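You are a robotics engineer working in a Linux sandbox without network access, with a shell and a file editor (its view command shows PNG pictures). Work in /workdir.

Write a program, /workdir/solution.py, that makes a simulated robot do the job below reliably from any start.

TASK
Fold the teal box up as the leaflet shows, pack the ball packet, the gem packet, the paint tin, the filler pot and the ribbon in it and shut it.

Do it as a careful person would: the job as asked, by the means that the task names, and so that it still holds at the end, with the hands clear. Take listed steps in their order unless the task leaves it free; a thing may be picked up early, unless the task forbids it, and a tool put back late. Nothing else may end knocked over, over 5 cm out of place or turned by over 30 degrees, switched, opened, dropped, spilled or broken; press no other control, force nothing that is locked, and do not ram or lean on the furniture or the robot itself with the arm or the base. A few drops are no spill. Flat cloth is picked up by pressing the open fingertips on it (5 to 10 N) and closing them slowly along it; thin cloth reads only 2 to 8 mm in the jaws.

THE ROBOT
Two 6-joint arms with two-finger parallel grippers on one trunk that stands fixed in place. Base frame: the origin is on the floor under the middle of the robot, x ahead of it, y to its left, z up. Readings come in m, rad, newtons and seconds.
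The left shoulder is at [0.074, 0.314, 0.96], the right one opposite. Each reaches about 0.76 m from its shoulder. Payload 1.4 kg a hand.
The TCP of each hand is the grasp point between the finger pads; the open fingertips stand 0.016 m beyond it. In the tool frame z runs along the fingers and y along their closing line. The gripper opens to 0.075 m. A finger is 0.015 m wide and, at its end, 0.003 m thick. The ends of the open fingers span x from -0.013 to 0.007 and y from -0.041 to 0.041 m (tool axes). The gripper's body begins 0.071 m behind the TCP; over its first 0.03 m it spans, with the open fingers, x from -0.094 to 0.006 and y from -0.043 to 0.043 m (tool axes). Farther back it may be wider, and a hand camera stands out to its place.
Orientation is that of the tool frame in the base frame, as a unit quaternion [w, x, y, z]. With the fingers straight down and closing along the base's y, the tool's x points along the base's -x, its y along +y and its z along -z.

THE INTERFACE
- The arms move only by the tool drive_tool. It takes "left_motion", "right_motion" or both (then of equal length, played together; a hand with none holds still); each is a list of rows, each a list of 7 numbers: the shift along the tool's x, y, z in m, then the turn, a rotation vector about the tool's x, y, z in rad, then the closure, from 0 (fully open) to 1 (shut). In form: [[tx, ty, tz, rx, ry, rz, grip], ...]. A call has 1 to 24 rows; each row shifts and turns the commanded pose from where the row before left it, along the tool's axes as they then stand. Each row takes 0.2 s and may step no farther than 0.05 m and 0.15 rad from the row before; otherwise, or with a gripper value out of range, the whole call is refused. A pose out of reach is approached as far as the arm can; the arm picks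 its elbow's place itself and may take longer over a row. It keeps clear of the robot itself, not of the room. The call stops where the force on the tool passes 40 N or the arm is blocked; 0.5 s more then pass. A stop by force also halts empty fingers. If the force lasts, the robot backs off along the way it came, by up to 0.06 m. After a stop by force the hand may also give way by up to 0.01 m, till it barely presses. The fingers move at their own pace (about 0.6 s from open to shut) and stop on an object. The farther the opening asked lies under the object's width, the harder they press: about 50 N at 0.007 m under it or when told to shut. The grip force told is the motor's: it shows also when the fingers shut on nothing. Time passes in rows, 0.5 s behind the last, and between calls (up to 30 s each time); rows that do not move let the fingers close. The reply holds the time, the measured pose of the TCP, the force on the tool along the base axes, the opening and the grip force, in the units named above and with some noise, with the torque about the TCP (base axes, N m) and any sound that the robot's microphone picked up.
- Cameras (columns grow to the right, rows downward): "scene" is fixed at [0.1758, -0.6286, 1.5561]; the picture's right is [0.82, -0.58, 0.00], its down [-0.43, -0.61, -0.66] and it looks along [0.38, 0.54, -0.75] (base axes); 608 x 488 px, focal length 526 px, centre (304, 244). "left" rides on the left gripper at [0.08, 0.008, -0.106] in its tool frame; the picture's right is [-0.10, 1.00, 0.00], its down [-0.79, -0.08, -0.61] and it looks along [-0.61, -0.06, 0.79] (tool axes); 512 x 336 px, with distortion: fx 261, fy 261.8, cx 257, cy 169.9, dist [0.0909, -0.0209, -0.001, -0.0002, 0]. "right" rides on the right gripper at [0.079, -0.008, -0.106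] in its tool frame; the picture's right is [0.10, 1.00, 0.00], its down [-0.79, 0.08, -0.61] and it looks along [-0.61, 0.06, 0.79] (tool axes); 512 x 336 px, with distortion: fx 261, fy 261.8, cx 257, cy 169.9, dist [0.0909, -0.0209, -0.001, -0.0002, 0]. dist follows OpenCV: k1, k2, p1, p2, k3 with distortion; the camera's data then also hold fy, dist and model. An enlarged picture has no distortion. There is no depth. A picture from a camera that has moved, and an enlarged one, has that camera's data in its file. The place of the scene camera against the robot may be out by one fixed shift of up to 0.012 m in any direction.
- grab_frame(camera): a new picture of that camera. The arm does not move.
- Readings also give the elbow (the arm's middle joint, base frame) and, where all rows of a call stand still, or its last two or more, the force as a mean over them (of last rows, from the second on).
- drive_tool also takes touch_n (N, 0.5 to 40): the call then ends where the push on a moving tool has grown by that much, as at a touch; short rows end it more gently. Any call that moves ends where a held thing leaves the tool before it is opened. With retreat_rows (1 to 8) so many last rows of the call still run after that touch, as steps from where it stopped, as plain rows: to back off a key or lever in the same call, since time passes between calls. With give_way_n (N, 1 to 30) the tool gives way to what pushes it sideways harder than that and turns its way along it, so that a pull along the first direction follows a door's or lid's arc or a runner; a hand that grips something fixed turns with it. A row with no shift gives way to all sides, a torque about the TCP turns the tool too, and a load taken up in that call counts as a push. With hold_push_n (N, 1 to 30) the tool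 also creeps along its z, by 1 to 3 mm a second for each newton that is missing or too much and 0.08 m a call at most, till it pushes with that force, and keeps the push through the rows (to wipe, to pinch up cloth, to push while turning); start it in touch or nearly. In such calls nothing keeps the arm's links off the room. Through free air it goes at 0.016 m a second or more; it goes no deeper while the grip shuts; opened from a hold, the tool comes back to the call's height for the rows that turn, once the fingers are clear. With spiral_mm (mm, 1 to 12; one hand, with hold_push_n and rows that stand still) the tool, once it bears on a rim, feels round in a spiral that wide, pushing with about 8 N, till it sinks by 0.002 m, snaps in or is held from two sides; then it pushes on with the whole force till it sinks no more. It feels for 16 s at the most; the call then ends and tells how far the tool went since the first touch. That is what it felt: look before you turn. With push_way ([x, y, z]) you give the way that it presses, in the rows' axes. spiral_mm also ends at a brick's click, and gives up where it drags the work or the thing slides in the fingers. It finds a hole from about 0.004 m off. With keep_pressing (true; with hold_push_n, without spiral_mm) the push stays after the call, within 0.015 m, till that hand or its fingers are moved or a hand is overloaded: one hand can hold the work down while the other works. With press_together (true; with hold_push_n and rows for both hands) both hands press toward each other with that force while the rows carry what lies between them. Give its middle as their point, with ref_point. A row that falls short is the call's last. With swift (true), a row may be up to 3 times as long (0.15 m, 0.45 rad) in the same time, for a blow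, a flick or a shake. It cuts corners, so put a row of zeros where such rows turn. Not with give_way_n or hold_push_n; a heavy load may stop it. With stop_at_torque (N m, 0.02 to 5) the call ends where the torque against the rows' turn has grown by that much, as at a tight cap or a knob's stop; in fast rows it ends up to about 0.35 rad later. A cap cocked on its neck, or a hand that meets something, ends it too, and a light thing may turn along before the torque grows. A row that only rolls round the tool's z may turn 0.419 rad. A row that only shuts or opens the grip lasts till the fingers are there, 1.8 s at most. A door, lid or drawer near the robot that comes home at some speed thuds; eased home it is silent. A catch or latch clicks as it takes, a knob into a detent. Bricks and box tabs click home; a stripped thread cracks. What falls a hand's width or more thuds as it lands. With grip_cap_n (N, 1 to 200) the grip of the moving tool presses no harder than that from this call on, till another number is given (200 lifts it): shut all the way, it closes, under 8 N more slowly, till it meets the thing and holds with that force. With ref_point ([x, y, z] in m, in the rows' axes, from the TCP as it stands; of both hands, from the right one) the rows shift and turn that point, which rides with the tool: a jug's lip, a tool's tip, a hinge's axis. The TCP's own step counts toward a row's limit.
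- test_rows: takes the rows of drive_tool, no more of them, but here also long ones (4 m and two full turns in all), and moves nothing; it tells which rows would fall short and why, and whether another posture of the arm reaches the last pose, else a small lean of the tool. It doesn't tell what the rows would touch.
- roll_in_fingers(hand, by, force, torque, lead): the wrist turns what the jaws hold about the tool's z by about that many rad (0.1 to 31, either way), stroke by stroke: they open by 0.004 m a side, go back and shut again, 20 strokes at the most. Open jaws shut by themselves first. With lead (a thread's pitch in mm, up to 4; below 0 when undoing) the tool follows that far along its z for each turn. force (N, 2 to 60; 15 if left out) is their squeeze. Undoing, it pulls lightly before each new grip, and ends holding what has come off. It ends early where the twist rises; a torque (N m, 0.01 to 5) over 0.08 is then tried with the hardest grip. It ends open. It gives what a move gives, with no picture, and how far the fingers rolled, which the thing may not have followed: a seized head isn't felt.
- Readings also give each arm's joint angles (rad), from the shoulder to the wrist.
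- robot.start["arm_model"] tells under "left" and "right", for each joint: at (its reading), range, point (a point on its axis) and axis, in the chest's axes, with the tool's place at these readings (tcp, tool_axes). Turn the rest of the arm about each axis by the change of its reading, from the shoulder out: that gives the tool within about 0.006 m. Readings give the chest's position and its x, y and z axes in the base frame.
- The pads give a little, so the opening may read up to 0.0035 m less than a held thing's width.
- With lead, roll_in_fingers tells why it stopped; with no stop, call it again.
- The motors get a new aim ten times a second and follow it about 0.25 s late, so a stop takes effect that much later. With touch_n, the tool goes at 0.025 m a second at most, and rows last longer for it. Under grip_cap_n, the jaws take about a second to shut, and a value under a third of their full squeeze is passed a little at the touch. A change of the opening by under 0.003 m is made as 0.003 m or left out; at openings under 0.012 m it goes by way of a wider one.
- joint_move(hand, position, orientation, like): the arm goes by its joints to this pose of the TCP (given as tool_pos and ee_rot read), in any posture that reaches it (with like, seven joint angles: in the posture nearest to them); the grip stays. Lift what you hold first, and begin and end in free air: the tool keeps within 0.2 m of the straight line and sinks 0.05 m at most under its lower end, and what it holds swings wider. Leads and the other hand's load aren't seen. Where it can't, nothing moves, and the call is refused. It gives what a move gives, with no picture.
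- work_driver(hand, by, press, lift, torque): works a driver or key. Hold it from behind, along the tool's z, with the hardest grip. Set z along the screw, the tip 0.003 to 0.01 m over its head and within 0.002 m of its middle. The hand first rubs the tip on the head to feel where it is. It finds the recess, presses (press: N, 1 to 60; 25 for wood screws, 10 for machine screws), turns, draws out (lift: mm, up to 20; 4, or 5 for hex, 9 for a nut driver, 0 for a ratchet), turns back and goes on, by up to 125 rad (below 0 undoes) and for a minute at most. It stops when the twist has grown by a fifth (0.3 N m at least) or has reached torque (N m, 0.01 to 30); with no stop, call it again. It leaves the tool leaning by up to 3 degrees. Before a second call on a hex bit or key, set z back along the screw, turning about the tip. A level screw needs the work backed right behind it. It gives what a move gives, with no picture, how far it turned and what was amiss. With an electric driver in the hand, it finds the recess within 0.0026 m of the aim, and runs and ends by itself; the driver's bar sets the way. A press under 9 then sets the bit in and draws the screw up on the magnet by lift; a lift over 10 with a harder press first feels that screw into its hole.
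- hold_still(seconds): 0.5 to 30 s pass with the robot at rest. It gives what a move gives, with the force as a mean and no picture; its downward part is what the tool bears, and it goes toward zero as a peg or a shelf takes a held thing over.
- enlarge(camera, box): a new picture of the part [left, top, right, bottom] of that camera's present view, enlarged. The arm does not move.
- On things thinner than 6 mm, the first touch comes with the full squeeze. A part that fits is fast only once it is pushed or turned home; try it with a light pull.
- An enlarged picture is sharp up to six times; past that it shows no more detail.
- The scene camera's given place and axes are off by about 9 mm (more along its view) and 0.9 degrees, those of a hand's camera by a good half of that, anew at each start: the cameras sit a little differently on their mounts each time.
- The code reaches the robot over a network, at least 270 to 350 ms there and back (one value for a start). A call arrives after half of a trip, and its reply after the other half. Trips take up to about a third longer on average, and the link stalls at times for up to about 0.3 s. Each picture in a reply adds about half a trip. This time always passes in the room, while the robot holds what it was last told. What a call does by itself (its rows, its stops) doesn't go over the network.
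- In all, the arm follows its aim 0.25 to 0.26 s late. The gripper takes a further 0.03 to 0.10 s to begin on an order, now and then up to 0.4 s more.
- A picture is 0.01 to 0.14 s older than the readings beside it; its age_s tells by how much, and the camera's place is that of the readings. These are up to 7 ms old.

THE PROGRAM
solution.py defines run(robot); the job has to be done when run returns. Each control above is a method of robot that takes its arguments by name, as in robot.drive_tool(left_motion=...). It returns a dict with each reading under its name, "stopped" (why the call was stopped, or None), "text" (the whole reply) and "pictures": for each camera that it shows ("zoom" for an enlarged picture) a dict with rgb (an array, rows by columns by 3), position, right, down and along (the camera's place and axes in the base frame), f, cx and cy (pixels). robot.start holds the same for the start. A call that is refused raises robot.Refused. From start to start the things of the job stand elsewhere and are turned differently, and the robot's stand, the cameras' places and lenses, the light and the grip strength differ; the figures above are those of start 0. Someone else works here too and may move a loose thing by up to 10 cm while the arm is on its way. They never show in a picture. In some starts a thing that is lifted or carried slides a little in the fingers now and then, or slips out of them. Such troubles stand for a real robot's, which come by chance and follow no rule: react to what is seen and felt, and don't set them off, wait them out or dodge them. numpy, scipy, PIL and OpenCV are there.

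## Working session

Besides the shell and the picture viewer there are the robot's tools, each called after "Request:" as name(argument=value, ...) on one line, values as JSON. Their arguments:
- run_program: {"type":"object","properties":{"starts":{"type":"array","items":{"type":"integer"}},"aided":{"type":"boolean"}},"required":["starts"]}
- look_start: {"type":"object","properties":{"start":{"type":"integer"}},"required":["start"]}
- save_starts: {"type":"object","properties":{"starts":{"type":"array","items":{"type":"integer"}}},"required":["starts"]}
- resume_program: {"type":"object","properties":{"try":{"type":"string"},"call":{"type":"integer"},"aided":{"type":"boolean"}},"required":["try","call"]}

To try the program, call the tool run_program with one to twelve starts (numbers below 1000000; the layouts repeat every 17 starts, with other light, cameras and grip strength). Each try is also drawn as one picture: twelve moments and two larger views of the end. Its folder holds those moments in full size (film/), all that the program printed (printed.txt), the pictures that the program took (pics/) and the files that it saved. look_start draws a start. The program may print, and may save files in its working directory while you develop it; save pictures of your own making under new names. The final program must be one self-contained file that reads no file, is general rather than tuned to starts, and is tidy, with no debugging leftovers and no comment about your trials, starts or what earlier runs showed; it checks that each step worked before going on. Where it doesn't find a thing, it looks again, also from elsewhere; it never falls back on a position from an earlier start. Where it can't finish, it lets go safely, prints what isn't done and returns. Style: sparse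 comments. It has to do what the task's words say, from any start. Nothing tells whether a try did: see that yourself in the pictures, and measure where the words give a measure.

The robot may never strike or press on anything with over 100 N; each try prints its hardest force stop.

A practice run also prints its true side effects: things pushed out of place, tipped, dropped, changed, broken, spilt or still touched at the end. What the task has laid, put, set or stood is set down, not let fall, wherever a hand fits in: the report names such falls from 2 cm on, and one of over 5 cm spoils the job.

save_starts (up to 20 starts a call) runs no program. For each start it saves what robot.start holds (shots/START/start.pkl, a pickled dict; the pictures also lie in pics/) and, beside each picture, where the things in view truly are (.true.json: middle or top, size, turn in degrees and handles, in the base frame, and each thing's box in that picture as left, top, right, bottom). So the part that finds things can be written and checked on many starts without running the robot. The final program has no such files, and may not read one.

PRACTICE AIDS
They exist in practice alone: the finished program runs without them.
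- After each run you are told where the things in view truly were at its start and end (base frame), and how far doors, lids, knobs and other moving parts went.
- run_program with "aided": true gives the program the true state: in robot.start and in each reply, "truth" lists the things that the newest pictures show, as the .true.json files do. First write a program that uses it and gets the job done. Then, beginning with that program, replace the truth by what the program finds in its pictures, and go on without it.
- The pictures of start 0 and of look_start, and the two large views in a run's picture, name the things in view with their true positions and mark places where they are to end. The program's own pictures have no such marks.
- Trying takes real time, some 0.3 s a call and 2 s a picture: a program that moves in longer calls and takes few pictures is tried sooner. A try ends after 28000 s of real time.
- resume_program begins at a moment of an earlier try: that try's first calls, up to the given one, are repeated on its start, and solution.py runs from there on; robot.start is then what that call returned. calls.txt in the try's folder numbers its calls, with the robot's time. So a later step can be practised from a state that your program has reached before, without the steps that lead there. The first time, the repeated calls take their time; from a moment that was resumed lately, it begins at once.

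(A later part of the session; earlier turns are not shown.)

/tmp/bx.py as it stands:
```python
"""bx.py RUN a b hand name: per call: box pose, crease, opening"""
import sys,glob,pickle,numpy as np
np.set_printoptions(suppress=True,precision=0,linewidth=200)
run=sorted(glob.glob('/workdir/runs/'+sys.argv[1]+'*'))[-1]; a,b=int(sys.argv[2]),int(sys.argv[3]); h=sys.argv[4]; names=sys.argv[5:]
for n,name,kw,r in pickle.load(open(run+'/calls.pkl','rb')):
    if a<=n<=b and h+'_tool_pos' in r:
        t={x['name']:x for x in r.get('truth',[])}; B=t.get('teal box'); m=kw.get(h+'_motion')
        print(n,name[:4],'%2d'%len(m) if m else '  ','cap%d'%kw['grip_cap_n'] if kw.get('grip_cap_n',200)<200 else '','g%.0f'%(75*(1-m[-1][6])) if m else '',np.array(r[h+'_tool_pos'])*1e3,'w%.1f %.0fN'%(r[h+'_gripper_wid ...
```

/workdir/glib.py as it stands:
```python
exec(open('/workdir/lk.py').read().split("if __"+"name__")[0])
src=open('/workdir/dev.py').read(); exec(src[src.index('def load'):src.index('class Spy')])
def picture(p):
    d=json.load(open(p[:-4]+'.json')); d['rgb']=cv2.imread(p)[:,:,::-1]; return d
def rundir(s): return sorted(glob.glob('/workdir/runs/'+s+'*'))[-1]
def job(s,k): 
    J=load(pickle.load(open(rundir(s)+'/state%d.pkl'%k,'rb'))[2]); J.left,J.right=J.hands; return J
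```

Request:
run_program(starts=[32,17,34,27,36,39,40,41,42,45,46,50], aided=true)

```text
start 32: the program ran to its end; ended at 590 s after 295 calls; force stops 0; side effects: none; picture: runs/077_start32/film.png
truly, at the start (base frame, m): teal box middle [0.363, -0.133, 0.741], turned -164.0 degrees; ball packet middle [0.441, 0.253, 0.758], turned 125.0 degrees; teal box inside top [0.364, -0.134, 0.743], turned -164.0 degrees; gem packet middle [0.483, 0.331, 0.757], turned 125.0 degrees; paint tin middle [0.597, 0.313, 0.758], turned 125.0 degrees; filler pot middle [0.551, 0.379, 0.758], turned 125.0 degrees; ribbon middle [0.529, 0.266, 0.757], turned 125.0 degrees; teal box right front ear middle [0.228, -0.054, 0.741], turned to -0.0 degrees (shut 90.0, open 0.0); teal box front wall middle [0.332, -0.024, 0.741], turned to -0.0 degrees (shut 90.0, open 0.0); teal box wall top middle [0.324, 0.005, 0.741], turned to -0.0 degrees (shut 90.0, open 0.0); teal box inner wall middle [0.316, 0.033, 0.741], turned to -0.0 degrees (shut 90.0, open 0.0); supplies board middle [0.496, 0.292, 0.758], turned 125.0 degrees; teal box right side middle [0.259, -0.163, 0.741], turned to -0.0 degrees (shut 90.0, open 0.0); teal box left front ear middle [0.436, 0.005, 0.741], turned to -0.0 degrees (shut 90.0, open 0.0); teal box left side middle [0.467, -0.103, 0.741], turned to -0.0 degrees (shut 90.0, open 0.0); teal box right back ear middle [0.291, -0.271, 0.741], turned to 0.0 degrees (shut 90.0, open 0.0)
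truly, at the end (base frame, m): teal box middle [0.162, -0.263, 0.741], turned -142.0 degrees; ball packet middle [0.441, 0.253, 0.758], turned 125.0 degrees; gem packet middle [0.483, 0.331, 0.757], turned 125.0 degrees; paint tin middle [0.597, 0.313, 0.758], turned 125.0 degrees; filler pot middle [0.551, 0.379, 0.758], turned 125.0 degrees; ribbon middle [0.529, 0.266, 0.757], turned 125.0 degrees; teal box lid middle [0.298, -0.438, 0.742], turned to -0.0 degrees (shut 90.0, open 0.0); teal box lid flap middle [0.361, -0.519, 0.742], turned to 0.0 degrees (shut 90.0, open 0.0); teal box right lid wing middle [0.223, -0.501, 0.742], turned to 0.0 degrees (shut 90.0, open 0.0); teal box left lid wing middle [0.377, -0.381, 0.742], turned to 0.1 degrees (shut 90.0, open 0.0); teal box back wall middle [0.231, -0.353, 0.742], turned to -0.0 degrees (shut 90.0, open 0.0); teal box right back ear middle [0.146, -0.419, 0.742], turned to 0.0 degrees (shut 90.0, open 0.0); teal box left back ear middle [0.316, -0.286, 0.742], turned to 0.5 degrees (shut 90.0, open 0.0); supplies board middle [0.496, 0.292, 0.758], turned 125.0 degrees; teal box left side middle [0.247, -0.197, 0.742], turned to 0.0 degrees (shut 90.0, open 0.0); teal box front wall middle [0.092, -0.174, 0.741], turned to 0.0 degrees (shut 90.0, open 0.0)
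truly, parts that move: teal box right front ear turns from 90 (shut) to 0 (open) degrees: -0 at the start, -0.1 to -0 on the way, -0.1 at the end; teal box front wall turns from 90 (shut) to 0 (open) degrees: -0 at the start, -0 to 0.2 on the way, 0 at the end; teal box wall top turns from 90 (shut) to 0 (open) degrees: -0 at the start, -0 to -0 on the way, -0 at the end; teal box inner wall turns from 90 (shut) to 0 (open) degrees: -0 at the start, -0 to -0 on the way, -0 at the end; teal box right side turns from 90 (shut) to 0 (open) degrees: -0 at the start, -0 to -0 on the way, -0 at the end; teal box left front ear turns from 90 (shut) to 0 (open) degrees: -0 at the start, -0 to 0.4 on the way, 0.4 at the end; teal box left side turns from 90 (shut) to 0 (open) degrees: -0 at the start, -0 to 0.1 on the way, 0 at the end; teal box right back ear turns from 90 (shut) to 0 (open) degrees: 0 at the start, 0 to 0 on the way, 0 at the end

start 17: the program ran to its end; ended at 970 s after 495 calls; force stops 1, the hardest at 40 N; side effects: none; picture: runs/077_start17/film.png
truly, at the start (base frame, m): teal box middle [0.507, -0.121, 0.741], turned 179.0 degrees; ball packet middle [0.527, 0.318, 0.758], turned 34.0 degrees; teal box inside top [0.507, -0.123, 0.743], turned 179.0 degrees; gem packet middle [0.605, 0.275, 0.757], turned 34.0 degrees; paint tin middle [0.586, 0.161, 0.758], turned 34.0 degrees; filler pot middle [0.652, 0.206, 0.758], turned 34.0 degrees; ribbon middle [0.539, 0.23, 0.757], turned 34.0 degrees; teal box right front ear middle [0.401, -0.007, 0.741], turned to -0.0 degrees (shut 90.0, open 0.0); teal box right side middle [0.399, -0.119, 0.741], turned to -0.0 degrees (shut 90.0, open 0.0); teal box right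 back ear middle [0.397, -0.232, 0.741], turned to 0.0 degrees (shut 90.0, open 0.0); teal box front wall middle [0.509, -0.008, 0.741], turned to -0.0 degrees (shut 90.0, open 0.0); teal box wall top middle [0.509, 0.022, 0.741], turned to -0.0 degrees (shut 90.0, open 0.0); teal box inner wall middle [0.51, 0.051, 0.741], turned to -0.0 degrees (shut 90.0, open 0.0); supplies board middle [0.565, 0.262, 0.758], turned 34.0 degrees; teal box back wall middle [0.505, -0.235, 0.741], turned to -0.0 degrees (shut 90.0, open 0.0); teal box right lid wing middle [0.405, -0.344, 0.741], turned to 0.0 degrees (shut 90.0, open 0.0)
truly, at the end (base frame, m): teal box middle [0.413, -0.133, 0.742], turned 176.0 degrees; ball packet middle [0.527, 0.318, 0.758], turned 34.0 degrees; teal box inside top [0.412, -0.135, 0.743], turned 176.0 degrees; gem packet middle [0.605, 0.275, 0.757], turned 34.0 degrees; paint tin middle [0.586, 0.161, 0.758], turned 34.0 degrees; filler pot middle [0.652, 0.206, 0.758], turned 34.0 degrees; ribbon middle [0.539, 0.23, 0.757], turned 34.0 degrees; teal box lid flap middle [0.392, -0.457, 0.742], turned to 0.0 degrees (shut 90.0, open 0.0); teal box right lid wing middle [0.301, -0.351, 0.742], turned to 0.2 degrees (shut 90.0, open 0.0); teal box lid middle [0.398, -0.354, 0.741], turned to -0.0 degrees (shut 90.0, open 0.0); teal box right back ear middle [0.311, -0.239, 0.765], turned to 0.0 degrees (shut 90.0, open 0.0); teal box left lid wing middle [0.496, -0.364, 0.742], turned to 1.4 degrees (shut 90.0, open 0.0); teal box back wall middle [0.405, -0.246, 0.742], turned to 0.0 degrees (shut 90.0, open 0.0); teal box left back ear middle [0.513, -0.252, 0.745], turned to 1.2 degrees (shut 90.0, open 0.0); supplies board middle [0.565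, 0.262, 0.758], turned 34.0 degrees; teal box right side middle [0.318, -0.127, 0.765], turned to 60.8 degrees (shut 90.0, open 0.0)
truly, parts that move: teal box right front ear turns from 90 (shut) to 0 (open) degrees: -0 at the start, -0 to -0 on the way, -0 at the end; teal box right side turns from 90 (shut) to 0 (open) degrees: -0 at the start, -0 to 105.4 on the way, 60.8 at the end; teal box right back ear turns from 90 (shut) to 0 (open) degrees: 0 at the start, 0 to 0 on the way, 0 at the end; teal box front wall turns from 90 (shut) to 0 (open) degrees: -0 at the start, -0 to 0.8 on the way, 0.6 at the end; teal box wall top turns from 90 (shut) to 0 (open) degrees: -0 at the start, -0 to -0 on the way, -0 at the end; teal box inner wall turns from 90 (shut) to 0 (open) degrees: -0 at the start, -0 to -0 on the way, 0 at the end; teal box back wall turns from 90 (shut) to 0 (open) degrees: -0 at the start, -0.4 to 1 on the way, 0 at the end; teal box right lid wing turns from 90 (shut) to 0 (open) degrees: 0 at the start, 0 to 0.2 on the way, 0.2 at the end

start 34: the program ran to its end; ended at 1334 s after 695 calls; force stops 3, the hardest at 40 N; side effects: none; picture: runs/077_start34/film.png
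truly, at the start (base frame, m): teal box middle [0.507, -0.121, 0.741], turned 179.0 degrees; ball packet middle [0.526, 0.318, 0.758], turned 34.0 degrees; teal box inside top [0.507, -0.123, 0.743], turned 179.0 degrees; gem packet middle [0.605, 0.275, 0.757], turned 34.0 degrees; paint tin middle [0.586, 0.161, 0.758], turned 34.0 degrees; filler pot middle [0.652, 0.206, 0.758], turned 34.0 degrees; ribbon middle [0.539, 0.23, 0.757], turned 34.0 degrees; teal box right side middle [0.399, -0.119, 0.741], turned to -0.0 degrees (shut 90.0, open 0.0); teal box right front ear middle [0.401, -0.007, 0.741], turned to -0.0 degrees (shut 90.0, open 0.0); teal box right back ear middle [0.397, -0.232, 0.741], turned to 0.0 degrees (shut 90.0, open 0.0); teal box front wall middle [0.509, -0.008, 0.741], turned to -0.0 degrees (shut 90.0, open 0.0); teal box wall top middle [0.509, 0.022, 0.741], turned to -0.0 degrees (shut 90.0, open 0.0); teal box inner wall middle [0.51, 0.051, 0.741], turned to -0.0 degrees (shut 90.0, open 0.0); teal box back wall middle [0.505, -0.234, 0.741], turned to -0.0 degrees (shut 90.0, open 0.0); supplies board middle [0.565, 0.262, 0.758], turned 34.0 degrees; teal box right lid wing middle [0.406, -0.344, 0.741], turned to 0.0 degrees (shut 90.0, open 0.0)
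truly, at the end (base frame, m): teal box middle [0.363, -0.162, 0.741], turned -176.0 degrees; ball packet middle [0.526, 0.318, 0.758], turned 34.0 degrees; teal box inside top [0.363, -0.164, 0.743], turned -176.0 degrees; gem packet middle [0.605, 0.275, 0.757], turned 34.0 degrees; paint tin middle [0.586, 0.161, 0.758], turned 34.0 degrees; filler pot middle [0.652, 0.206, 0.758], turned 34.0 degrees; ribbon middle [0.539, 0.23, 0.757], turned 34.0 degrees; teal box lid flap middle [0.386, -0.486, 0.742], turned to 0.0 degrees (shut 90.0, open 0.0); teal box right lid wing middle [0.282, -0.393, 0.742], turned to 0.1 degrees (shut 90.0, open 0.0); teal box lid middle [0.379, -0.383, 0.741], turned to -0.0 degrees (shut 90.0, open 0.0); teal box right back ear middle [0.278, -0.281, 0.765], turned to 0.1 degrees (shut 90.0, open 0.0); teal box left lid wing middle [0.477, -0.379, 0.742], turned to 0.4 degrees (shut 90.0, open 0.0); teal box back wall middle [0.371, -0.275, 0.741], turned to -0.0 degrees (shut 90.0, open 0.0); teal box left back ear middle [0.479, -0.266, 0.742], turned to 1.2 degrees (shut 90.0, open 0.0); teal box right side middle [0.27, -0.169, 0.765], turned to 64.0 degrees (shut 90.0, open 0.0); supplies board middle [0.565, 0.262, 0.758], turned 34.0 degrees
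truly, parts that move: teal box right side turns from 90 (shut) to 0 (open) degrees: -0 at the start, -0 to 111.2 on the way, 64 at the end; teal box right front ear turns from 90 (shut) to 0 (open) degrees: -0 at the start, -0 to 0.1 on the way, 0.1 at the end; teal box right back ear turns from 90 (shut) to 0 (open) degrees: 0 at the start, 0 to 0.1 on the way, 0.1 at the end; teal box front wall turns from 90 (shut) to 0 (open) degrees: -0 at the start, -0 to 0.3 on the way, 0.1 at the end; teal box wall top turns from 90 (shut) to 0 (open) degrees: -0 at the start, -0.1 to -0 on the way, -0 at the end; teal box inner wall turns from 90 (shut) to 0 (open) degrees: -0 at the start, -0 to -0 on the way, -0 at the end; teal box back wall turns from 90 (shut) to 0 (open) degrees: -0 at the start, -0.2 to 0.5 on the way, -0 at the end; teal box right lid wing turns from 90 (shut) to 0 (open) degrees: 0 at the start, 0 to 0.1 on the way, 0.1 at the end

start 27: the program ran to its end; ended at 689 s after 374 calls; force stops 2, the hardest at 40 N; side effects: kit box on the floor; picture: runs/077_start27/film.png
truly, at the start (base frame, m): teal box middle [0.379, -0.173, 0.741], turned -162.0 degrees; ball packet middle [0.435, 0.218, 0.758], turned 98.0 degrees; teal box inside top [0.379, -0.175, 0.743], turned -162.0 degrees; gem packet middle [0.508, 0.269, 0.757], turned 98.0 degrees; paint tin middle [0.602, 0.201, 0.758], turned 98.0 degrees; filler pot middle [0.591, 0.28, 0.758], turned 98.0 degrees; ribbon middle [0.52, 0.19, 0.757], turned 98.0 degrees; teal box front wall middle [0.343, -0.066, 0.741], turned to -0.0 degrees (shut 90.0, open 0.0); teal box wall top middle [0.334, -0.037, 0.741], turned to -0.0 degrees (shut 90.0, open 0.0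); teal box right front ear middle [0.241, -0.1, 0.741], turned to -0.0 degrees (shut 90.0, open 0.0); teal box inner wall middle [0.324, -0.009, 0.741], turned to -0.0 degrees (shut 90.0, open 0.0); teal box right side middle [0.276, -0.207, 0.741], turned to -0.0 degrees (shut 90.0, open 0.0); teal box left front ear middle [0.446, -0.032, 0.741], turned to -0.0 degrees (shut 90.0, open 0.0); teal box left side middle [0.481, -0.139, 0.741], turned to -0.0 degrees (shut 90.0, open 0.0); teal box back wall middle [0.414, -0.281, 0.741], turned to -0.0 degrees (shut 90.0, open 0.0); teal box right back ear middle [0.311, -0.314, 0.741], turned to 0.0 degrees (shut 90.0, open 0.0)
truly, at the end (base frame, m): ball packet middle [0.435, 0.218, 0.758], turned 98.0 degrees; paint tin middle [0.602, 0.201, 0.758], turned 98.0 degrees; filler pot middle [0.591, 0.28, 0.758], turned 98.0 degrees; ribbon middle [0.52, 0.19, 0.757], turned 98.0 degrees; supplies board middle [0.502, 0.227, 0.758], turned 98.0 degrees
truly, parts that move: teal box front wall turns from 90 (shut) to 0 (open) degrees: -0 at the start, -0.2 to 0.1 on the way, -0.1 at the end; teal box wall top turns from 90 (shut) to 0 (open) degrees: -0 at the start, -0 to -0 on the way, -0 at the end; teal box right front ear turns from 90 (shut) to 0 (open) degrees: -0 at the start, -0 to -0 on the way, -0 at the end; teal box inner wall turns from 90 (shut) to 0 (open) degrees: -0 at the start, -0 to -0 on the way, -0 at the end; teal box right side turns from 90 (shut) to 0 (open) degrees: -0 at the start, -0 to 0.1 on the way, 0.1 at the end; teal box left front ear turns from 90 (shut) to 0 (open) degrees: -0 at the start, -0 to 1.4 on the way, 1 at the end; teal box left side turns from 90 (shut) to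 0 (open) degrees: -0 at the start, -0 to 7.3 on the way, -0 at the end; teal box back wall turns from 90 (shut) to 0 (open) degrees: -0 at the start, -0 to -0 on the way, 0 at the end

start 36: the program ran to its end; ended at 1073 s after 566 calls; force stops 0; side effects: none; picture: runs/077_start36/film.png
truly, at the start (base frame, m): teal box middle [0.464, -0.191, 0.741], turned 162.0 degrees; ball packet middle [0.401, 0.278, 0.758], turned 47.0 degrees; teal box inside top [0.464, -0.193, 0.743], turned 162.0 degrees; gem packet middle [0.487, 0.253, 0.757], turned 47.0 degrees; paint tin middle [0.493, 0.138, 0.758], turned 47.0 degrees; filler pot middle [0.548, 0.196, 0.758], turned 47.0 degrees; ribbon middle [0.432, 0.195, 0.757], turned 47.0 degrees; supplies board middle [0.451, 0.232, 0.758], turned 47.0 degrees; teal box right side middle [0.361, -0.157, 0.741], turned to -0.0 degrees (shut 90.0, open 0.0); teal box right front ear middle [0.397, -0.05, 0.741], turned to -0.0 degrees (shut 90.0, open 0.0); teal box right back ear middle [0.326, -0.264, 0.741], turned to 0.0 degrees (shut 90.0, open 0.0); teal box front wall middle [0.499, -0.083, 0.741], turned to -0.0 degrees (shut 90.0, open 0.0); teal box wall top middle [0.509, -0.055, 0.741], turned to -0.0 degrees (shut 90.0, open 0.0); teal box inner wall middle [0.518, -0.027, 0.741], turned to -0.0 degrees (shut 90.0, open 0.0); teal box back wall middle [0.429, -0.299, 0.741], turned to -0.0 degrees (shut 90.0, open 0.0); teal box right lid wing middle [0.301, -0.374, 0.741], turned to 0.0 degrees (shut 90.0, open 0.0)
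truly, at the end (base frame, m): teal box middle [0.376, -0.196, 0.742], turned -176.0 degrees; ball packet middle [0.401, 0.278, 0.758], turned 47.0 degrees; teal box inside top [0.376, -0.198, 0.743], turned -176.0 degrees; gem packet middle [0.487, 0.253, 0.757], turned 47.0 degrees; paint tin middle [0.493, 0.138, 0.758], turned 47.0 degrees; filler pot middle [0.548, 0.196, 0.758], turned 47.0 degrees; ribbon middle [0.432, 0.195, 0.757], turned 47.0 degrees; teal box right lid wing middle [0.292, -0.426, 0.742], turned to 0.0 degrees (shut 90.0, open 0.0); teal box lid flap middle [0.396, -0.52, 0.742], turned to 0.0 degrees (shut 90.0, open 0.0); teal box lid middle [0.39, -0.417, 0.741], turned to 0.0 degrees (shut 90.0, open 0.0); teal box right back ear middle [0.293, -0.314, 0.767], turned to -0.0 degrees (shut 90.0, open 0.0); teal box back wall middle [0.383, -0.309, 0.741], turned to -0.0 degrees (shut 90.0, open 0.0); teal box left lid wing middle [0.487, -0.414, 0.742], turned to 0.4 degrees (shut 90.0, open 0.0); teal box left back ear middle [0.491, -0.302, 0.742], turned to 0.4 degrees (shut 90.0, open 0.0); teal box right side middle [0.286, -0.202, 0.767], turned to 71.5 degrees (shut 90.0, open 0.0); supplies board middle [0.451, 0.232, 0.758], turned 47.0 degrees
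truly, parts that move: teal box right side turns from 90 (shut) to 0 (open) degrees: -0 at the start, -0 to 123.1 on the way, 71.5 at the end; teal box right front ear turns from 90 (shut) to 0 (open) degrees: -0 at the start, -0 to 0.1 on the way, 0.1 at the end; teal box right back ear turns from 90 (shut) to 0 (open) degrees: 0 at the start, 0 to 0 on the way, -0 at the end; teal box front wall turns from 90 (shut) to 0 (open) degrees: -0 at the start, -0 to 0.4 on the way, 0 at the end; teal box wall top turns from 90 (shut) to 0 (open) degrees: -0 at the start, -0.1 to -0 on the way, -0 at the end; teal box inner wall turns from 90 (shut) to 0 (open) degrees: -0 at the start, -0 to -0 on the way, -0 at the end; teal box back wall turns from 90 (shut) to 0 (open) degrees: -0 at the start, -0.6 to 0.5 on the way, -0 at the end; teal box right lid wing turns from 90 (shut) to 0 (open) degrees: 0 at the start, 0 to 0 on the way, 0 at the end

start 39: the program ran to its end; ended at 971 s after 502 calls; force stops 0; side effects: kit box on the floor; kit box inner is still touched; kit box left front ear is still touched; picture: runs/077_start39/film.png
truly, at the start (base frame, m): teal box middle [0.358, -0.183, 0.741], turned 176.0 degrees; ball packet middle [0.39, 0.312, 0.758], turned 5.0 degrees; teal box inside top [0.358, -0.185, 0.743], turned 176.0 degrees; gem packet middle [0.437, 0.236, 0.757], turned 5.0 degrees; paint tin middle [0.365, 0.146, 0.758], turned 5.0 degrees; filler pot middle [0.444, 0.153, 0.758], turned 5.0 degrees; ribbon middle [0.357, 0.229, 0.757], turned 5.0 degrees; supplies board middle [0.396, 0.244, 0.758], turned 5.0 degrees; teal box front wall middle [0.365, -0.07, 0.741], turned to -0.0 degrees (shut 90.0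, open 0.0); teal box right front ear middle [0.257, -0.064, 0.741], turned to -0.0 degrees (shut 90.0, open 0.0); teal box wall top middle [0.367, -0.04, 0.741], turned to -0.0 degrees (shut 90.0, open 0.0); teal box inner wall middle [0.369, -0.011, 0.741], turned to -0.0 degrees (shut 90.0, open 0.0); teal box right side middle [0.25, -0.176, 0.741], turned to -0.0 degrees (shut 90.0, open 0.0); teal box left front ear middle [0.473, -0.078, 0.741], turned to -0.0 degrees (shut 90.0, open 0.0); teal box left side middle [0.466, -0.19, 0.741], turned to -0.0 degrees (shut 90.0, open 0.0); teal box back wall middle [0.351, -0.296, 0.741], turned to -0.0 degrees (shut 90.0, open 0.0)
truly, at the end (base frame, m): teal box middle [0.093, -0.314, 0.052], turned -21.0 degrees; ball packet middle [0.39, 0.312, 0.758], turned 5.0 degrees; teal box inside top [0.092, -0.315, 0.05], turned -21.0 degrees; gem packet middle [0.437, 0.236, 0.757], turned 5.0 degrees; paint tin middle [0.365, 0.146, 0.758], turned 5.0 degrees; filler pot middle [0.444, 0.153, 0.758], turned 5.0 degrees; ribbon middle [0.357, 0.229, 0.757], turned 5.0 degrees; supplies board middle [0.396, 0.244, 0.758], turned 5.0 degrees
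truly, parts that move: teal box front wall turns from 90 (shut) to 0 (open) degrees: -0 at the start, -0 to 0.1 on the way, 0 at the end; teal box right front ear turns from 90 (shut) to 0 (open) degrees: -0 at the start, -0 to -0 on the way, -0 at the end; teal box wall top turns from 90 (shut) to 0 (open) degrees: -0 at the start, -0 to -0 on the way, -0 at the end; teal box inner wall turns from 90 (shut) to 0 (open) degrees: -0 at the start, -0 to -0 on the way, -0 at the end; teal box right side turns from 90 (shut) to 0 (open) degrees: -0 at the start, -1.4 to -0 on the way, -1.2 at the end; teal box left front ear turns from 90 (shut) to 0 (open) degrees: -0 at the start, -0 to 0.4 on the way, 0.4 at the end; teal box left side turns from 90 (shut) to 0 (open) degrees: -0 at the start, -0 to 0.1 on the way, -0 at the end; teal box back wall turns from 90 (shut) to 0 (open) degrees: -0 at the start, -0 to 0.1 on the way, 0 at the end

start 40: the program ran to its end; ended at 1732 s after 808 calls; force stops 0; side effects: none; picture: runs/077_start40/film.png
truly, at the start (base frame, m): teal box middle [0.405, -0.108, 0.741], turned 152.0 degrees; ball packet middle [0.474, 0.279, 0.758], turned 75.0 degrees; teal box inside top [0.404, -0.11, 0.743], turned 152.0 degrees; gem packet middle [0.562, 0.296, 0.757], turned 75.0 degrees; paint tin middle [0.621, 0.198, 0.758], turned 75.0 degrees; filler pot middle [0.642, 0.275, 0.758], turned 75.0 degrees; ribbon middle [0.541, 0.219, 0.757], turned 75.0 degrees; teal box right side middle [0.309, -0.058, 0.741], turned to -0.0 degrees (shut 90.0, open 0.0); teal box right back ear middle [0.257, -0.158, 0.741], turned to 0.0 degrees (shut 90.0, open 0.0); teal box right front ear middle [0.361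, 0.042, 0.741], turned to -0.0 degrees (shut 90.0, open 0.0); teal box back wall middle [0.353, -0.209, 0.741], turned to -0.0 degrees (shut 90.0, open 0.0); teal box front wall middle [0.458, -0.008, 0.741], turned to -0.0 degrees (shut 90.0, open 0.0); teal box wall top middle [0.471, 0.019, 0.741], turned to -0.0 degrees (shut 90.0, open 0.0); teal box right lid wing middle [0.215, -0.262, 0.741], turned to 0.0 degrees (shut 90.0, open 0.0); teal box inner wall middle [0.485, 0.045, 0.741], turned to -0.0 degrees (shut 90.0, open 0.0); teal box left side middle [0.501, -0.158, 0.741], turned to -0.0 degrees (shut 90.0, open 0.0)
truly, at the end (base frame, m): teal box middle [0.417, -0.032, 0.741], turned -179.0 degrees; ball packet middle [0.449, 0.0, 0.753], turned 2.0 degrees; teal box inside top [0.417, -0.034, 0.743], turned -179.0 degrees; gem packet middle [0.374, -0.036, 0.752], turned 1.0 degrees; paint tin middle [0.381, 0.005, 0.753], turned 0.0 degrees; filler pot middle [0.395, -0.087, 0.753], turned -14.0 degrees; ribbon middle [0.447, -0.059, 0.752], turned 91.0 degrees; supplies board middle [0.54, 0.261, 0.758], turned 75.0 degrees; teal box right back ear middle [0.366, -0.117, 0.768], turned to 89.5 degrees (shut 90.0, open 0.0); teal box back wall middle [0.419, -0.12, 0.768], turned to 87.7 degrees (shut 90.0, open 0.0)
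truly, parts that move: teal box right side turns from 90 (shut) to 0 (open) degrees: -0 at the start, -0 to 136.7 on the way, 89.5 at the end; teal box right back ear turns from 90 (shut) to 0 (open) degrees: 0 at the start, -3.1 to 148 on the way, 89.5 at the end; teal box right front ear turns from 90 (shut) to 0 (open) degrees: -0 at the start, -3 to 131.2 on the way, 89.6 at the end; teal box back wall turns from 90 (shut) to 0 (open) degrees: -0 at the start, -0.8 to 89.3 on the way, 87.7 at the end; teal box front wall turns from 90 (shut) to 0 (open) degrees: -0 at the start, -3.1 to 90.5 on the way, 89.5 at the end; teal box wall top turns from 90 (shut) to 0 (open) degrees: -0 at the start, -0.1 to 96.8 on the way, 82.3 at the end; teal box right lid wing turns from 90 (shut) to 0 (open) degrees: 0 at the start, 0 to 155.2 on the way, 90.5 at the end; teal box inner wall turns from 90 (shut) to 0 (open) degrees: -0 at the start, -0 to 105.2 on the way, 96.9 at the end

start 41: the program ran to its end; ended at 1851 s after 872 calls; force stops 1, the hardest at 40 N; side effects: none; picture: runs/077_start41/film.png
truly, at the start (base frame, m): teal box middle [0.4, -0.177, 0.741], turned 173.0 degrees; ball packet middle [0.422, 0.274, 0.758], turned 70.0 degrees; teal box inside top [0.4, -0.179, 0.743], turned 173.0 degrees; gem packet middle [0.511, 0.284, 0.757], turned 70.0 degrees; paint tin middle [0.561, 0.18, 0.758], turned 70.0 degrees; filler pot middle [0.589, 0.255, 0.758], turned 70.0 degrees; ribbon middle [0.483, 0.209, 0.757], turned 70.0 degrees; teal box right front ear middle [0.306, -0.053, 0.741], turned to -0.0 degrees (shut 90.0, open 0.0); teal box right side middle [0.292, -0.165, 0.741], turned to -0.0 degrees (shut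 90.0, open 0.0); teal box front wall middle [0.413, -0.065, 0.741], turned to -0.0 degrees (shut 90.0, open 0.0); teal box wall top middle [0.417, -0.035, 0.741], turned to -0.0 degrees (shut 90.0, open 0.0); teal box inner wall middle [0.42, -0.006, 0.741], turned to -0.0 degrees (shut 90.0, open 0.0); teal box right back ear middle [0.279, -0.276, 0.741], turned to 0.0 degrees (shut 90.0, open 0.0); teal box left front ear middle [0.52, -0.078, 0.741], turned to -0.0 degrees (shut 90.0, open 0.0); teal box back wall middle [0.387, -0.29, 0.741], turned to -0.0 degrees (shut 90.0, open 0.0); teal box left side middle [0.507, -0.19, 0.741], turned to -0.0 degrees (shut 90.0, open 0.0)
truly, at the end (base frame, m): teal box middle [0.381, -0.019, 0.741], turned -177.0 degrees; ball packet middle [0.416, 0.01, 0.753], turned 2.0 degrees; teal box inside top [0.381, -0.021, 0.743], turned -177.0 degrees; gem packet middle [0.342, -0.025, 0.752], turned 3.0 degrees; paint tin middle [0.348, 0.023, 0.753], turned -3.0 degrees; filler pot middle [0.362, -0.077, 0.753], turned -18.0 degrees; ribbon middle [0.407, -0.045, 0.752], turned -19.0 degrees; supplies board middle [0.486, 0.25, 0.758], turned 70.0 degrees; teal box right back ear middle [0.333, -0.105, 0.768], turned to 89.5 degrees (shut 90.0, open 0.0); teal box back wall middle [0.386, -0.106, 0.768], turned to 87.7 degrees (shut 90.0, open 0.0)
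truly, parts that move: teal box right front ear turns from 90 (shut) to 0 (open) degrees: -0 at the start, -1.7 to 130.2 on the way, 89.6 at the end; teal box right side turns from 90 (shut) to 0 (open) degrees: -0 at the start, -0 to 126.4 on the way, 89.6 at the end; teal box front wall turns from 90 (shut) to 0 (open) degrees: -0 at the start, -3.7 to 90.5 on the way, 89.5 at the end; teal box wall top turns from 90 (shut) to 0 (open) degrees: -0 at the start, -0.1 to 97 on the way, 81.5 at the end; teal box inner wall turns from 90 (shut) to 0 (open) degrees: -0 at the start, -0 to 106.2 on the way, 97.7 at the end; teal box right back ear turns from 90 (shut) to 0 (open) degrees: 0 at the start, -0.1 to 148.6 on the way, 89.5 at the end; teal box left front ear turns from 90 (shut) to 0 (open) degrees: -0 at the start, -22.3 to 131.4 on the way, 89.6 at the end; teal box back wall turns from 90 (shut) to 0 (open) degrees: -0 at the start, -1.3 to 88 on the way, 87.7 at the end

start 42: the program ran to its end; ended at 927 s after 462 calls; force stops 2, the hardest at 40 N; side effects: none; picture: runs/077_start42/film.png
truly, at the start (base frame, m): teal box middle [0.463, -0.165, 0.741], turned -168.0 degrees; ball packet middle [0.442, 0.184, 0.758], turned 77.0 degrees; teal box inside top [0.463, -0.167, 0.743], turned -168.0 degrees; gem packet middle [0.528, 0.206, 0.757], turned 77.0 degrees; paint tin middle [0.592, 0.109, 0.758], turned 77.0 degrees; filler pot middle [0.609, 0.187, 0.758], turned 77.0 degrees; ribbon middle [0.511, 0.128, 0.757], turned 77.0 degrees; teal box right front ear middle [0.334, -0.078, 0.741], turned to -0.0 degrees (shut 90.0, open 0.0); supplies board middle [0.508, 0.169, 0.758], turned 77.0 degrees;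 teal box right side middle [0.357, -0.188, 0.741], turned to -0.0 degrees (shut 90.0, open 0.0); teal box front wall middle [0.439, -0.055, 0.741], turned to -0.0 degrees (shut 90.0, open 0.0); teal box wall top middle [0.433, -0.025, 0.741], turned to -0.0 degrees (shut 90.0, open 0.0); teal box inner wall middle [0.427, 0.003, 0.741], turned to -0.0 degrees (shut 90.0, open 0.0); teal box right back ear middle [0.38, -0.298, 0.741], turned to 0.0 degrees (shut 90.0, open 0.0); teal box left front ear middle [0.545, -0.033, 0.741], turned to -0.0 degrees (shut 90.0, open 0.0); teal box back wall middle [0.486, -0.276, 0.741], turned to -0.0 degrees (shut 90.0, open 0.0)
truly, at the end (base frame, m): teal box middle [0.355, -0.201, 0.742], turned -176.0 degrees; ball packet middle [0.442, 0.184, 0.758], turned 77.0 degrees; teal box inside top [0.356, -0.203, 0.743], turned -176.0 degrees; gem packet middle [0.528, 0.206, 0.757], turned 77.0 degrees; paint tin middle [0.592, 0.109, 0.758], turned 77.0 degrees; filler pot middle [0.609, 0.187, 0.758], turned 77.0 degrees; ribbon middle [0.511, 0.128, 0.757], turned 77.0 degrees; teal box right lid wing middle [0.276, -0.433, 0.742], turned to 0.2 degrees (shut 90.0, open 0.0); teal box lid flap middle [0.381, -0.525, 0.742], turned to 0.1 degrees (shut 90.0, open 0.0); teal box lid middle [0.373, -0.422, 0.741], turned to 0.0 degrees (shut 90.0, open 0.0); teal box right back ear middle [0.272, -0.32, 0.766], turned to 0.1 degrees (shut 90.0, open 0.0); teal box back wall middle [0.364, -0.314, 0.742], turned to -0.0 degrees (shut 90.0, open 0.0); teal box left lid wing middle [0.47, -0.417, 0.742], turned to 1.4 degrees (shut 90.0, open 0.0); teal box left back ear middle [0.472, -0.305, 0.745], turned to 0.8 degrees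 (shut 90.0, open 0.0); teal box right side middle [0.263, -0.208, 0.766], turned to 66.0 degrees (shut 90.0, open 0.0); teal box left side middle [0.463, -0.193, 0.744], turned to 5.7 degrees (shut 90.0, open 0.0)
truly, parts that move: teal box right front ear turns from 90 (shut) to 0 (open) degrees: -0 at the start, -0 to -0 on the way, 0 at the end; teal box right side turns from 90 (shut) to 0 (open) degrees: -0 at the start, -0 to 115 on the way, 66 at the end; teal box front wall turns from 90 (shut) to 0 (open) degrees: -0 at the start, -0.1 to 0.6 on the way, 0.3 at the end; teal box wall top turns from 90 (shut) to 0 (open) degrees: -0 at the start, -0.1 to -0 on the way, -0.1 at the end; teal box inner wall turns from 90 (shut) to 0 (open) degrees: -0 at the start, -0 to -0 on the way, -0 at the end; teal box right back ear turns from 90 (shut) to 0 (open) degrees: 0 at the start, 0 to 0.1 on the way, 0.1 at the end; teal box left front ear turns from 90 (shut) to 0 (open) degrees: -0 at the start, -0 to 1.3 on the way, 1.3 at the end; teal box back wall turns from 90 (shut) to 0 (open) degrees: -0 at the start, -0.1 to 0.6 on the way, -0 at the end

start 45: the program ran to its end; ended at 1446 s after 750 calls; force stops 2, the hardest at 40 N; side effects: none; picture: runs/077_start45/film.png
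truly, at the start (base frame, m): teal box middle [0.367, -0.236, 0.741], turned 157.0 degrees; ball packet middle [0.462, 0.123, 0.758], turned -128.0 degrees; teal box inside top [0.366, -0.237, 0.743], turned 157.0 degrees; gem packet middle [0.374, 0.14, 0.757], turned -128.0 degrees; paint tin middle [0.357, 0.254, 0.758], turned -128.0 degrees; filler pot middle [0.308, 0.19, 0.758], turned -128.0 degrees; ribbon middle [0.423, 0.203, 0.757], turned -128.0 degrees; teal box front wall middle [0.411, -0.131, 0.741], turned to -0.0 degrees (shut 90.0, open 0.0); teal box wall top middle [0.422, -0.103, 0.741], turned to -0.0 degrees (shut 90.0, open 0.0); teal box right front ear middle [0.31, -0.09, 0.741], turned to -0.0 degrees (shut 90.0, open 0.0); teal box right side middle [0.267, -0.194, 0.741], turned to -0.0 degrees (shut 90.0, open 0.0); teal box inner wall middle [0.433, -0.076, 0.741], turned to -0.0 degrees (shut 90.0, open 0.0); supplies board middle [0.408, 0.164, 0.758], turned -128.0 degrees; teal box left front ear middle [0.51, -0.173, 0.741], turned to -0.0 degrees (shut 90.0, open 0.0); teal box left side middle [0.467, -0.277, 0.741], turned to -0.0 degrees (shut 90.0, open 0.0); teal box back wall middle [0.324, -0.34, 0.741], turned to -0.0 degrees (shut 90.0, open 0.0)
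truly, at the end (base frame, m): teal box middle [0.2, -0.22, 0.742], turned 177.0 degrees; ball packet middle [0.462, 0.123, 0.758], turned -128.0 degrees; gem packet middle [0.374, 0.14, 0.757], turned -128.0 degrees; paint tin middle [0.357, 0.254, 0.758], turned -128.0 degrees; filler pot middle [0.308, 0.19, 0.758], turned -128.0 degrees; ribbon middle [0.423, 0.203, 0.757], turned -128.0 degrees; teal box left lid wing middle [0.286, -0.449, 0.742], turned to 0.1 degrees (shut 90.0, open 0.0); teal box lid middle [0.189, -0.441, 0.741], turned to 0.0 degrees (shut 90.0, open 0.0); teal box lid flap middle [0.183, -0.544, 0.742], turned to 0.0 degrees (shut 90.0, open 0.0); teal box left back ear middle [0.302, -0.337, 0.742], turned to 0.9 degrees (shut 90.0, open 0.0); teal box back wall middle [0.194, -0.333, 0.742], turned to -0.0 degrees (shut 90.0, open 0.0); teal box right lid wing middle [0.091, -0.439, 0.742], turned to 0.0 degrees (shut 90.0, open 0.0); teal box left side middle [0.308, -0.225, 0.742], turned to 0.0 degrees (shut 90.0, open 0.0); teal box right side middle [0.092, -0.214, 0.742], turned to 0.1 degrees (shut 90.0, open 0.0); supplies board middle [0.408, 0.164, 0.758], turned -128.0 degrees; leaflet middle [0.623, -0.255, 0.873], turned -97.0 degrees
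truly, parts that move: teal box front wall turns from 90 (shut) to 0 (open) degrees: -0 at the start, -0 to 0.2 on the way, 0 at the end; teal box wall top turns from 90 (shut) to 0 (open) degrees: -0 at the start, -0 to -0 on the way, -0 at the end; teal box right front ear turns from 90 (shut) to 0 (open) degrees: -0 at the start, -0 to -0 on the way, -0 at the end; teal box right side turns from 90 (shut) to 0 (open) degrees: -0 at the start, -0 to 0.1 on the way, 0.1 at the end; teal box inner wall turns from 90 (shut) to 0 (open) degrees: -0 at the start, -0 to -0 on the way, -0 at the end; teal box left front ear turns from 90 (shut) to 0 (open) degrees: -0 at the start, -0 to 1.3 on the way, 0.7 at the end; teal box left side turns from 90 (shut) to 0 (open) degrees: -0 at the start, -0 to 0.2 on the way, 0 at the end; teal box back wall turns from 90 (shut) to 0 (open) degrees: -0 at the start, -0 to 0.1 on the way, -0 at the end

start 46: the program ran to its end; ended at 1060 s after 562 calls; force stops 3, the hardest at 40 N; side effects: none; picture: runs/077_start46/film.png
truly, at the start (base frame, m): teal box middle [0.503, -0.131, 0.741], turned 169.0 degrees; ball packet middle [0.491, 0.269, 0.758], turned 65.0 degrees; teal box inside top [0.503, -0.133, 0.743], turned 169.0 degrees; gem packet middle [0.58, 0.272, 0.757], turned 65.0 degrees; paint tin middle [0.623, 0.164, 0.758], turned 65.0 degrees; filler pot middle [0.656, 0.237, 0.758], turned 65.0 degrees; ribbon middle [0.547, 0.199, 0.757], turned 65.0 degrees; teal box right side middle [0.397, -0.112, 0.741], turned to -0.0 degrees (shut 90.0, open 0.0); teal box right front ear middle [0.417, -0.001, 0.741], turned to -0.0 degrees (shut 90.0, open 0.0); teal box right back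 ear middle [0.376, -0.222, 0.741], turned to 0.0 degrees (shut 90.0, open 0.0); teal box front wall middle [0.524, -0.02, 0.741], turned to -0.0 degrees (shut 90.0, open 0.0); teal box wall top middle [0.529, 0.009, 0.741], turned to -0.0 degrees (shut 90.0, open 0.0); teal box inner wall middle [0.535, 0.038, 0.741], turned to -0.0 degrees (shut 90.0, open 0.0); teal box back wall middle [0.482, -0.243, 0.741], turned to -0.0 degrees (shut 90.0, open 0.0); teal box right lid wing middle [0.366, -0.334, 0.741], turned to 0.0 degrees (shut 90.0, open 0.0); teal box left side middle [0.609, -0.151, 0.741], turned to -0.0 degrees (shut 90.0, open 0.0)
truly, at the end (base frame, m): teal box middle [0.422, -0.148, 0.742], turned -178.0 degrees; ball packet middle [0.491, 0.269, 0.758], turned 65.0 degrees; teal box inside top [0.423, -0.149, 0.743], turned -178.0 degrees; gem packet middle [0.58, 0.272, 0.757], turned 65.0 degrees; paint tin middle [0.623, 0.164, 0.758], turned 65.0 degrees; filler pot middle [0.656, 0.237, 0.758], turned 65.0 degrees; ribbon middle [0.547, 0.199, 0.757], turned 65.0 degrees; teal box right lid wing middle [0.331, -0.375, 0.742], turned to 0.0 degrees (shut 90.0, open 0.0); teal box lid flap middle [0.431, -0.472, 0.742], turned to 0.0 degrees (shut 90.0, open 0.0); teal box lid middle [0.428, -0.369, 0.742], turned to -0.0 degrees (shut 90.0, open 0.0); teal box right back ear middle [0.331, -0.263, 0.765], turned to 0.0 degrees (shut 90.0, open 0.0); teal box left lid wing middle [0.526, -0.37, 0.742], turned to 0.4 degrees (shut 90.0, open 0.0); teal box back wall middle [0.425, -0.261, 0.742], turned to -0.0 degrees (shut 90.0, open 0.0); teal box right side middle [0.328, -0.15, 0.765], turned to 60.2 degrees (shut 90.0, open 0.0);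 teal box left back ear middle [0.533, -0.257, 0.742], turned to 0.9 degrees (shut 90.0, open 0.0); supplies board middle [0.553, 0.24, 0.758], turned 65.0 degrees
truly, parts that move: teal box right side turns from 90 (shut) to 0 (open) degrees: -0 at the start, -0 to 104.7 on the way, 60.2 at the end; teal box right front ear turns from 90 (shut) to 0 (open) degrees: -0 at the start, -0 to -0 on the way, 0 at the end; teal box right back ear turns from 90 (shut) to 0 (open) degrees: 0 at the start, 0 to 0 on the way, 0 at the end; teal box front wall turns from 90 (shut) to 0 (open) degrees: -0 at the start, -0 to 0.2 on the way, 0 at the end; teal box wall top turns from 90 (shut) to 0 (open) degrees: -0 at the start, -0 to -0 on the way, -0 at the end; teal box inner wall turns from 90 (shut) to 0 (open) degrees: -0 at the start, -0 to -0 on the way, -0 at the end; teal box back wall turns from 90 (shut) to 0 (open) degrees: -0 at the start, -0.4 to 0.5 on the way, -0 at the end; teal box right lid wing turns from 90 (shut) to 0 (open) degrees: 0 at the start, 0 to 0 on the way, 0 at the end

start 50: the program ran to its end; ended at 2040 s after 985 calls; force stops 3, the hardest at 40 N; side effects: none; picture: runs/077_start50/film.png
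truly, at the start (base frame, m): teal box middle [0.497, -0.162, 0.741], turned 164.0 degrees; ball packet middle [0.517, 0.182, 0.758], turned -109.0 degrees; teal box inside top [0.497, -0.164, 0.743], turned 164.0 degrees; gem packet middle [0.429, 0.17, 0.757], turned -109.0 degrees; paint tin middle [0.376, 0.272, 0.758], turned -109.0 degrees; filler pot middle [0.35, 0.196, 0.758], turned -109.0 degrees; ribbon middle [0.454, 0.246, 0.757], turned -109.0 degrees; teal box right side middle [0.393, -0.131, 0.741], turned to -0.0 degrees (shut 90.0, open 0.0); teal box right front ear middle [0.425, -0.024, 0.741], turned to -0.0 degrees (shut 90.0, open 0.0); teal box right back ear middle [0.362, -0.239, 0.741], turned to 0.0 degrees (shut 90.0, open 0.0); supplies board middle [0.453, 0.204, 0.758], turned -109.0 degrees; teal box front wall middle [0.529, -0.053, 0.741], turned to -0.0 degrees (shut 90.0, open 0.0); teal box wall top middle [0.538, -0.025, 0.741], turned to -0.0 degrees (shut 90.0, open 0.0); teal box inner wall middle [0.546, 0.004, 0.741], turned to -0.0 degrees (shut 90.0, open 0.0); teal box back wall middle [0.465, -0.271, 0.741], turned to -0.0 degrees (shut 90.0, open 0.0); teal box right lid wing middle [0.34, -0.35, 0.741], turned to 0.0 degrees (shut 90.0, open 0.0)
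truly, at the end (base frame, m): teal box middle [0.404, -0.041, 0.741], turned -180.0 degrees; ball packet middle [0.441, -0.015, 0.753], turned 180.0 degrees; teal box inside top [0.404, -0.043, 0.743], turned -180.0 degrees; gem packet middle [0.363, -0.046, 0.752], turned 0.0 degrees; paint tin middle [0.372, 0.006, 0.753], turned 162.0 degrees; filler pot middle [0.381, -0.09, 0.753], turned 177.0 degrees; ribbon middle [0.433, -0.061, 0.752], turned 146.0 degrees; supplies board middle [0.453, 0.204, 0.758], turned -109.0 degrees; teal box right back ear middle [0.352, -0.125, 0.768], turned to 89.5 degrees (shut 90.0, open 0.0); teal box back wall middle [0.405, -0.129, 0.768], turned to 87.8 degrees (shut 90.0, open 0.0); teal box left back ear middle [0.457, -0.124, 0.768], turned to 89.5 degrees (shut 90.0, open 0.0)
truly, parts that move: teal box right side turns from 90 (shut) to 0 (open) degrees: -0 at the start, -0 to 117.1 on the way, 89.9 at the end; teal box right front ear turns from 90 (shut) to 0 (open) degrees: -0 at the start, -2.5 to 130 on the way, 89.6 at the end; teal box right back ear turns from 90 (shut) to 0 (open) degrees: 0 at the start, -2.3 to 148 on the way, 89.5 at the end; teal box front wall turns from 90 (shut) to 0 (open) degrees: -0 at the start, -5.5 to 90.5 on the way, 89.5 at the end; teal box wall top turns from 90 (shut) to 0 (open) degrees: -0 at the start, -0.1 to 100.1 on the way, 83.8 at the end; teal box inner wall turns from 90 (shut) to 0 (open) degrees: -0 at the start, -0 to 105 on the way, 95.4 at the end; teal box back wall turns from 90 (shut) to 0 (open) degrees: -0 at the start, -0.3 to 87.8 on the way, 87.8 at the end; teal box right lid wing turns from 90 (shut) to 0 (open) degrees: 0 at the start, 0 to 153.8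 on the way, 89.6 at the end
```

```bash
cd /workdir; python3 /tmp/rl.py 077 far | cut -c1-100 | awk '{c[$1]++; if (c[$1]<=2) print}'; python3 /tmp/bx.py 077_start32 38 56 right "left side" | cut -c1-140
```

```text
far 177
77_17 #102 x421 1->0 lean37  47.5/0 43.2/0 39.2/0 35.3/0 31.0/0 27.4/0 20.9/0
77_17 #125 x405 0->0 lean39  49.0/0 44.6/0 40.3/0 39.2/15 32.4/0
77_27 #46 x376 0->1 lean39  48.5/0 44.2/0 39.9/0 37.7/10 37.7/22 30.4/0
77_27 #67 x358 1->0 lean39  48.3/0 44.0/0 39.8/0 37.7/11 37.6/22 30.4/0
77_32 #45 x351 0->-0 lean39  48.9/0 45.0/0 40.6/0 39.5/15 32.2/0
77_32 #66 x336 -0->-1 lean39  49.4/0 45.2/0 41.1/0 37.4/2 37.2/21 28.6/0
77_34 #99 x419 1->1 lean39  46.8/0 42.3/0 38.1/0 33.9/0 29.7/0 25.8/0 21.8/0
77_34 #120 x415 1->-0 lean38  47.3/0 43.1/0 38.9/0 34.7/0 30.8/0 26.9/0 23.0/0
77_36 #96 x402 1->-1 lean39  49.2/0 45.1/0 41.1/0 39.6/15 32.9/0
77_36 #115 x391 -1->-1 lean39  50.0/0 45.9/0 41.4/0 39.2/10 38.9/23 29.2/0
77_39 #45 x373 -0->-0 lean41  47.1/0 44.1/5 41.0/7 41.0/23 30.4/0
77_39 #64 x368 -0->0 lean41  48.3/0 45.2/5 42.2/5 40.7/17 33.8/0
77_40 #46 x383 -0->17 lean39  49.8/2 46.0/2 45.0/15 45.0/15
77_41 #46 x402 -0->-1 lean40  47.9/0 43.9/0 39.8/0 38.1/12 37.7/21 29.2/0
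77_41 #64 x387 -1->20 lean41  47.6/0 44.5/5 41.5/4 41.1/22 41.1/16
77_42 #99 x405 1->-1 lean39  48.4/0 44.1/0 40.0/0 38.6/15 30.2/0
77_42 #136 x386 0->-0 lean39  48.4/0 44.1/0 40.0/0 38.0/12 38.0/22 30.7/0
77_45 #45 x353 0->-0 lean41  48.8/0 44.4/0 40.3/0 38.9/15 31.8/0
77_45 #64 x344 -0->-0 lean40  48.8/0 44.8/0 40.7/0 39.6/17 31.1/0
77_46 #114 x408 1->-0 lean40  48.6/0 44.6/0 40.5/0 38.9/15 32.4/0
77_46 #132 x398 -0->-0 lean40  48.3/0 44.0/0 40.0/0 38.3/14 30.5/0
77_50 #116 x406 0->0 lean40  48.7/0 44.5/0 40.3/0 38.9/14 30.5/0
77_50 #154 x386 0->-1 lean39  48.4/0 44.5/0 40.0/0 38.9/14 31.6/0
39 driv  2  g62 [472. -90. 790.] w61.9 0N [-6. -3.  0.] (array([ 363., -133.,  741.]), 16, 0) [-0.0] 
40 driv  1  g62 [472. -90. 789.] w61.9 0N [1. 1. 0.] (array([ 363., -133.,  741.]), 16, 0) [-0.0] 
41 driv  2  g62 [471. -91. 761.] w61.9 0N [-1.  0.  2.] (array([ 363., -133.,  741.]), 16, 0) [-0.0] 
42 driv  1  g62 [470. -90. 761.] w61.9 0N [-2. -2.  2.] (array([ 363., -133.,  741.]), 16, 0) [-0.0] 
43 driv  2  g62 [471. -91. 760.] w61.9 0N [-0. -0.  6.] (array([ 363., -133.,  741.]), 16, 0) [-0.0] 
44 driv  7  g62 [470. -88. 755.] w61.6 0N [-0. -1. 22.] (array([ 363., -133.,  741.]), 16, 0) [-0.0] 
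45 driv  6 cap8 g48 [473. -87. 753.] w48.9 0N [ 1.  0. 22.] (array([ 363., -133.,  741.]), 16, 0) [-0.0] 
46 driv  3  g45 [473. -86. 753.] w45.0 0N [ 4.  2. 21.] (array([ 363., -133.,  741.]), 16, 0) [-0.0] 
47 driv  3  g41 [471. -87. 753.] w40.6 0N [ 3.  2. 21.] (array([ 364., -132.,  741.]), 16, 0) [-0.0] 
48 driv  3  g37 [470. -87. 753.] w39.5 15N [ 3.  1. 21.] (array([ 364., -133.,  742.]), 16, 0) [0.1] 
49 driv 12 cap16 g32 [440. -94. 773.] w32.2 0N [ 4.  2. 10.] (array([ 352., -138.,  741.]), 17, 0) [-0.0] 
50 hold      [440. -94. 773.] w32.2 0N [3. 1. 7.] (array([ 352., -138.,  741.]), 17, 0) [-0.0] 
51 driv  7  g75 [452. -91. 786.] w74.1 0N [2. 0. 9.] (array([ 348., -139.,  741.]), 18, 0) [-0.0] 
52 driv  9  g75 [474. -87. 767.] w74.6 0N [-6. -4.  1.] (array([ 348., -140.,  742.]), 18, 0) [0.0] 
53 driv  1  g75 [474. -87. 768.] w74.6 0N [-2. -1.  1.] (array([ 348., -140.,  742.]), 18, 0) [0.0] 
54 driv  4  g75 [472. -89. 837.] w74.6 0N [ 1.  0. -1.] (array([ 348., -140.,  742.]), 18, 0) [0.0] 
55 driv  1  g75 [474. -89. 841.] w74.6 0N [6. 4. 0.] (array([ 348., -140.,  742.]), 18, 0) [0.0] 
```

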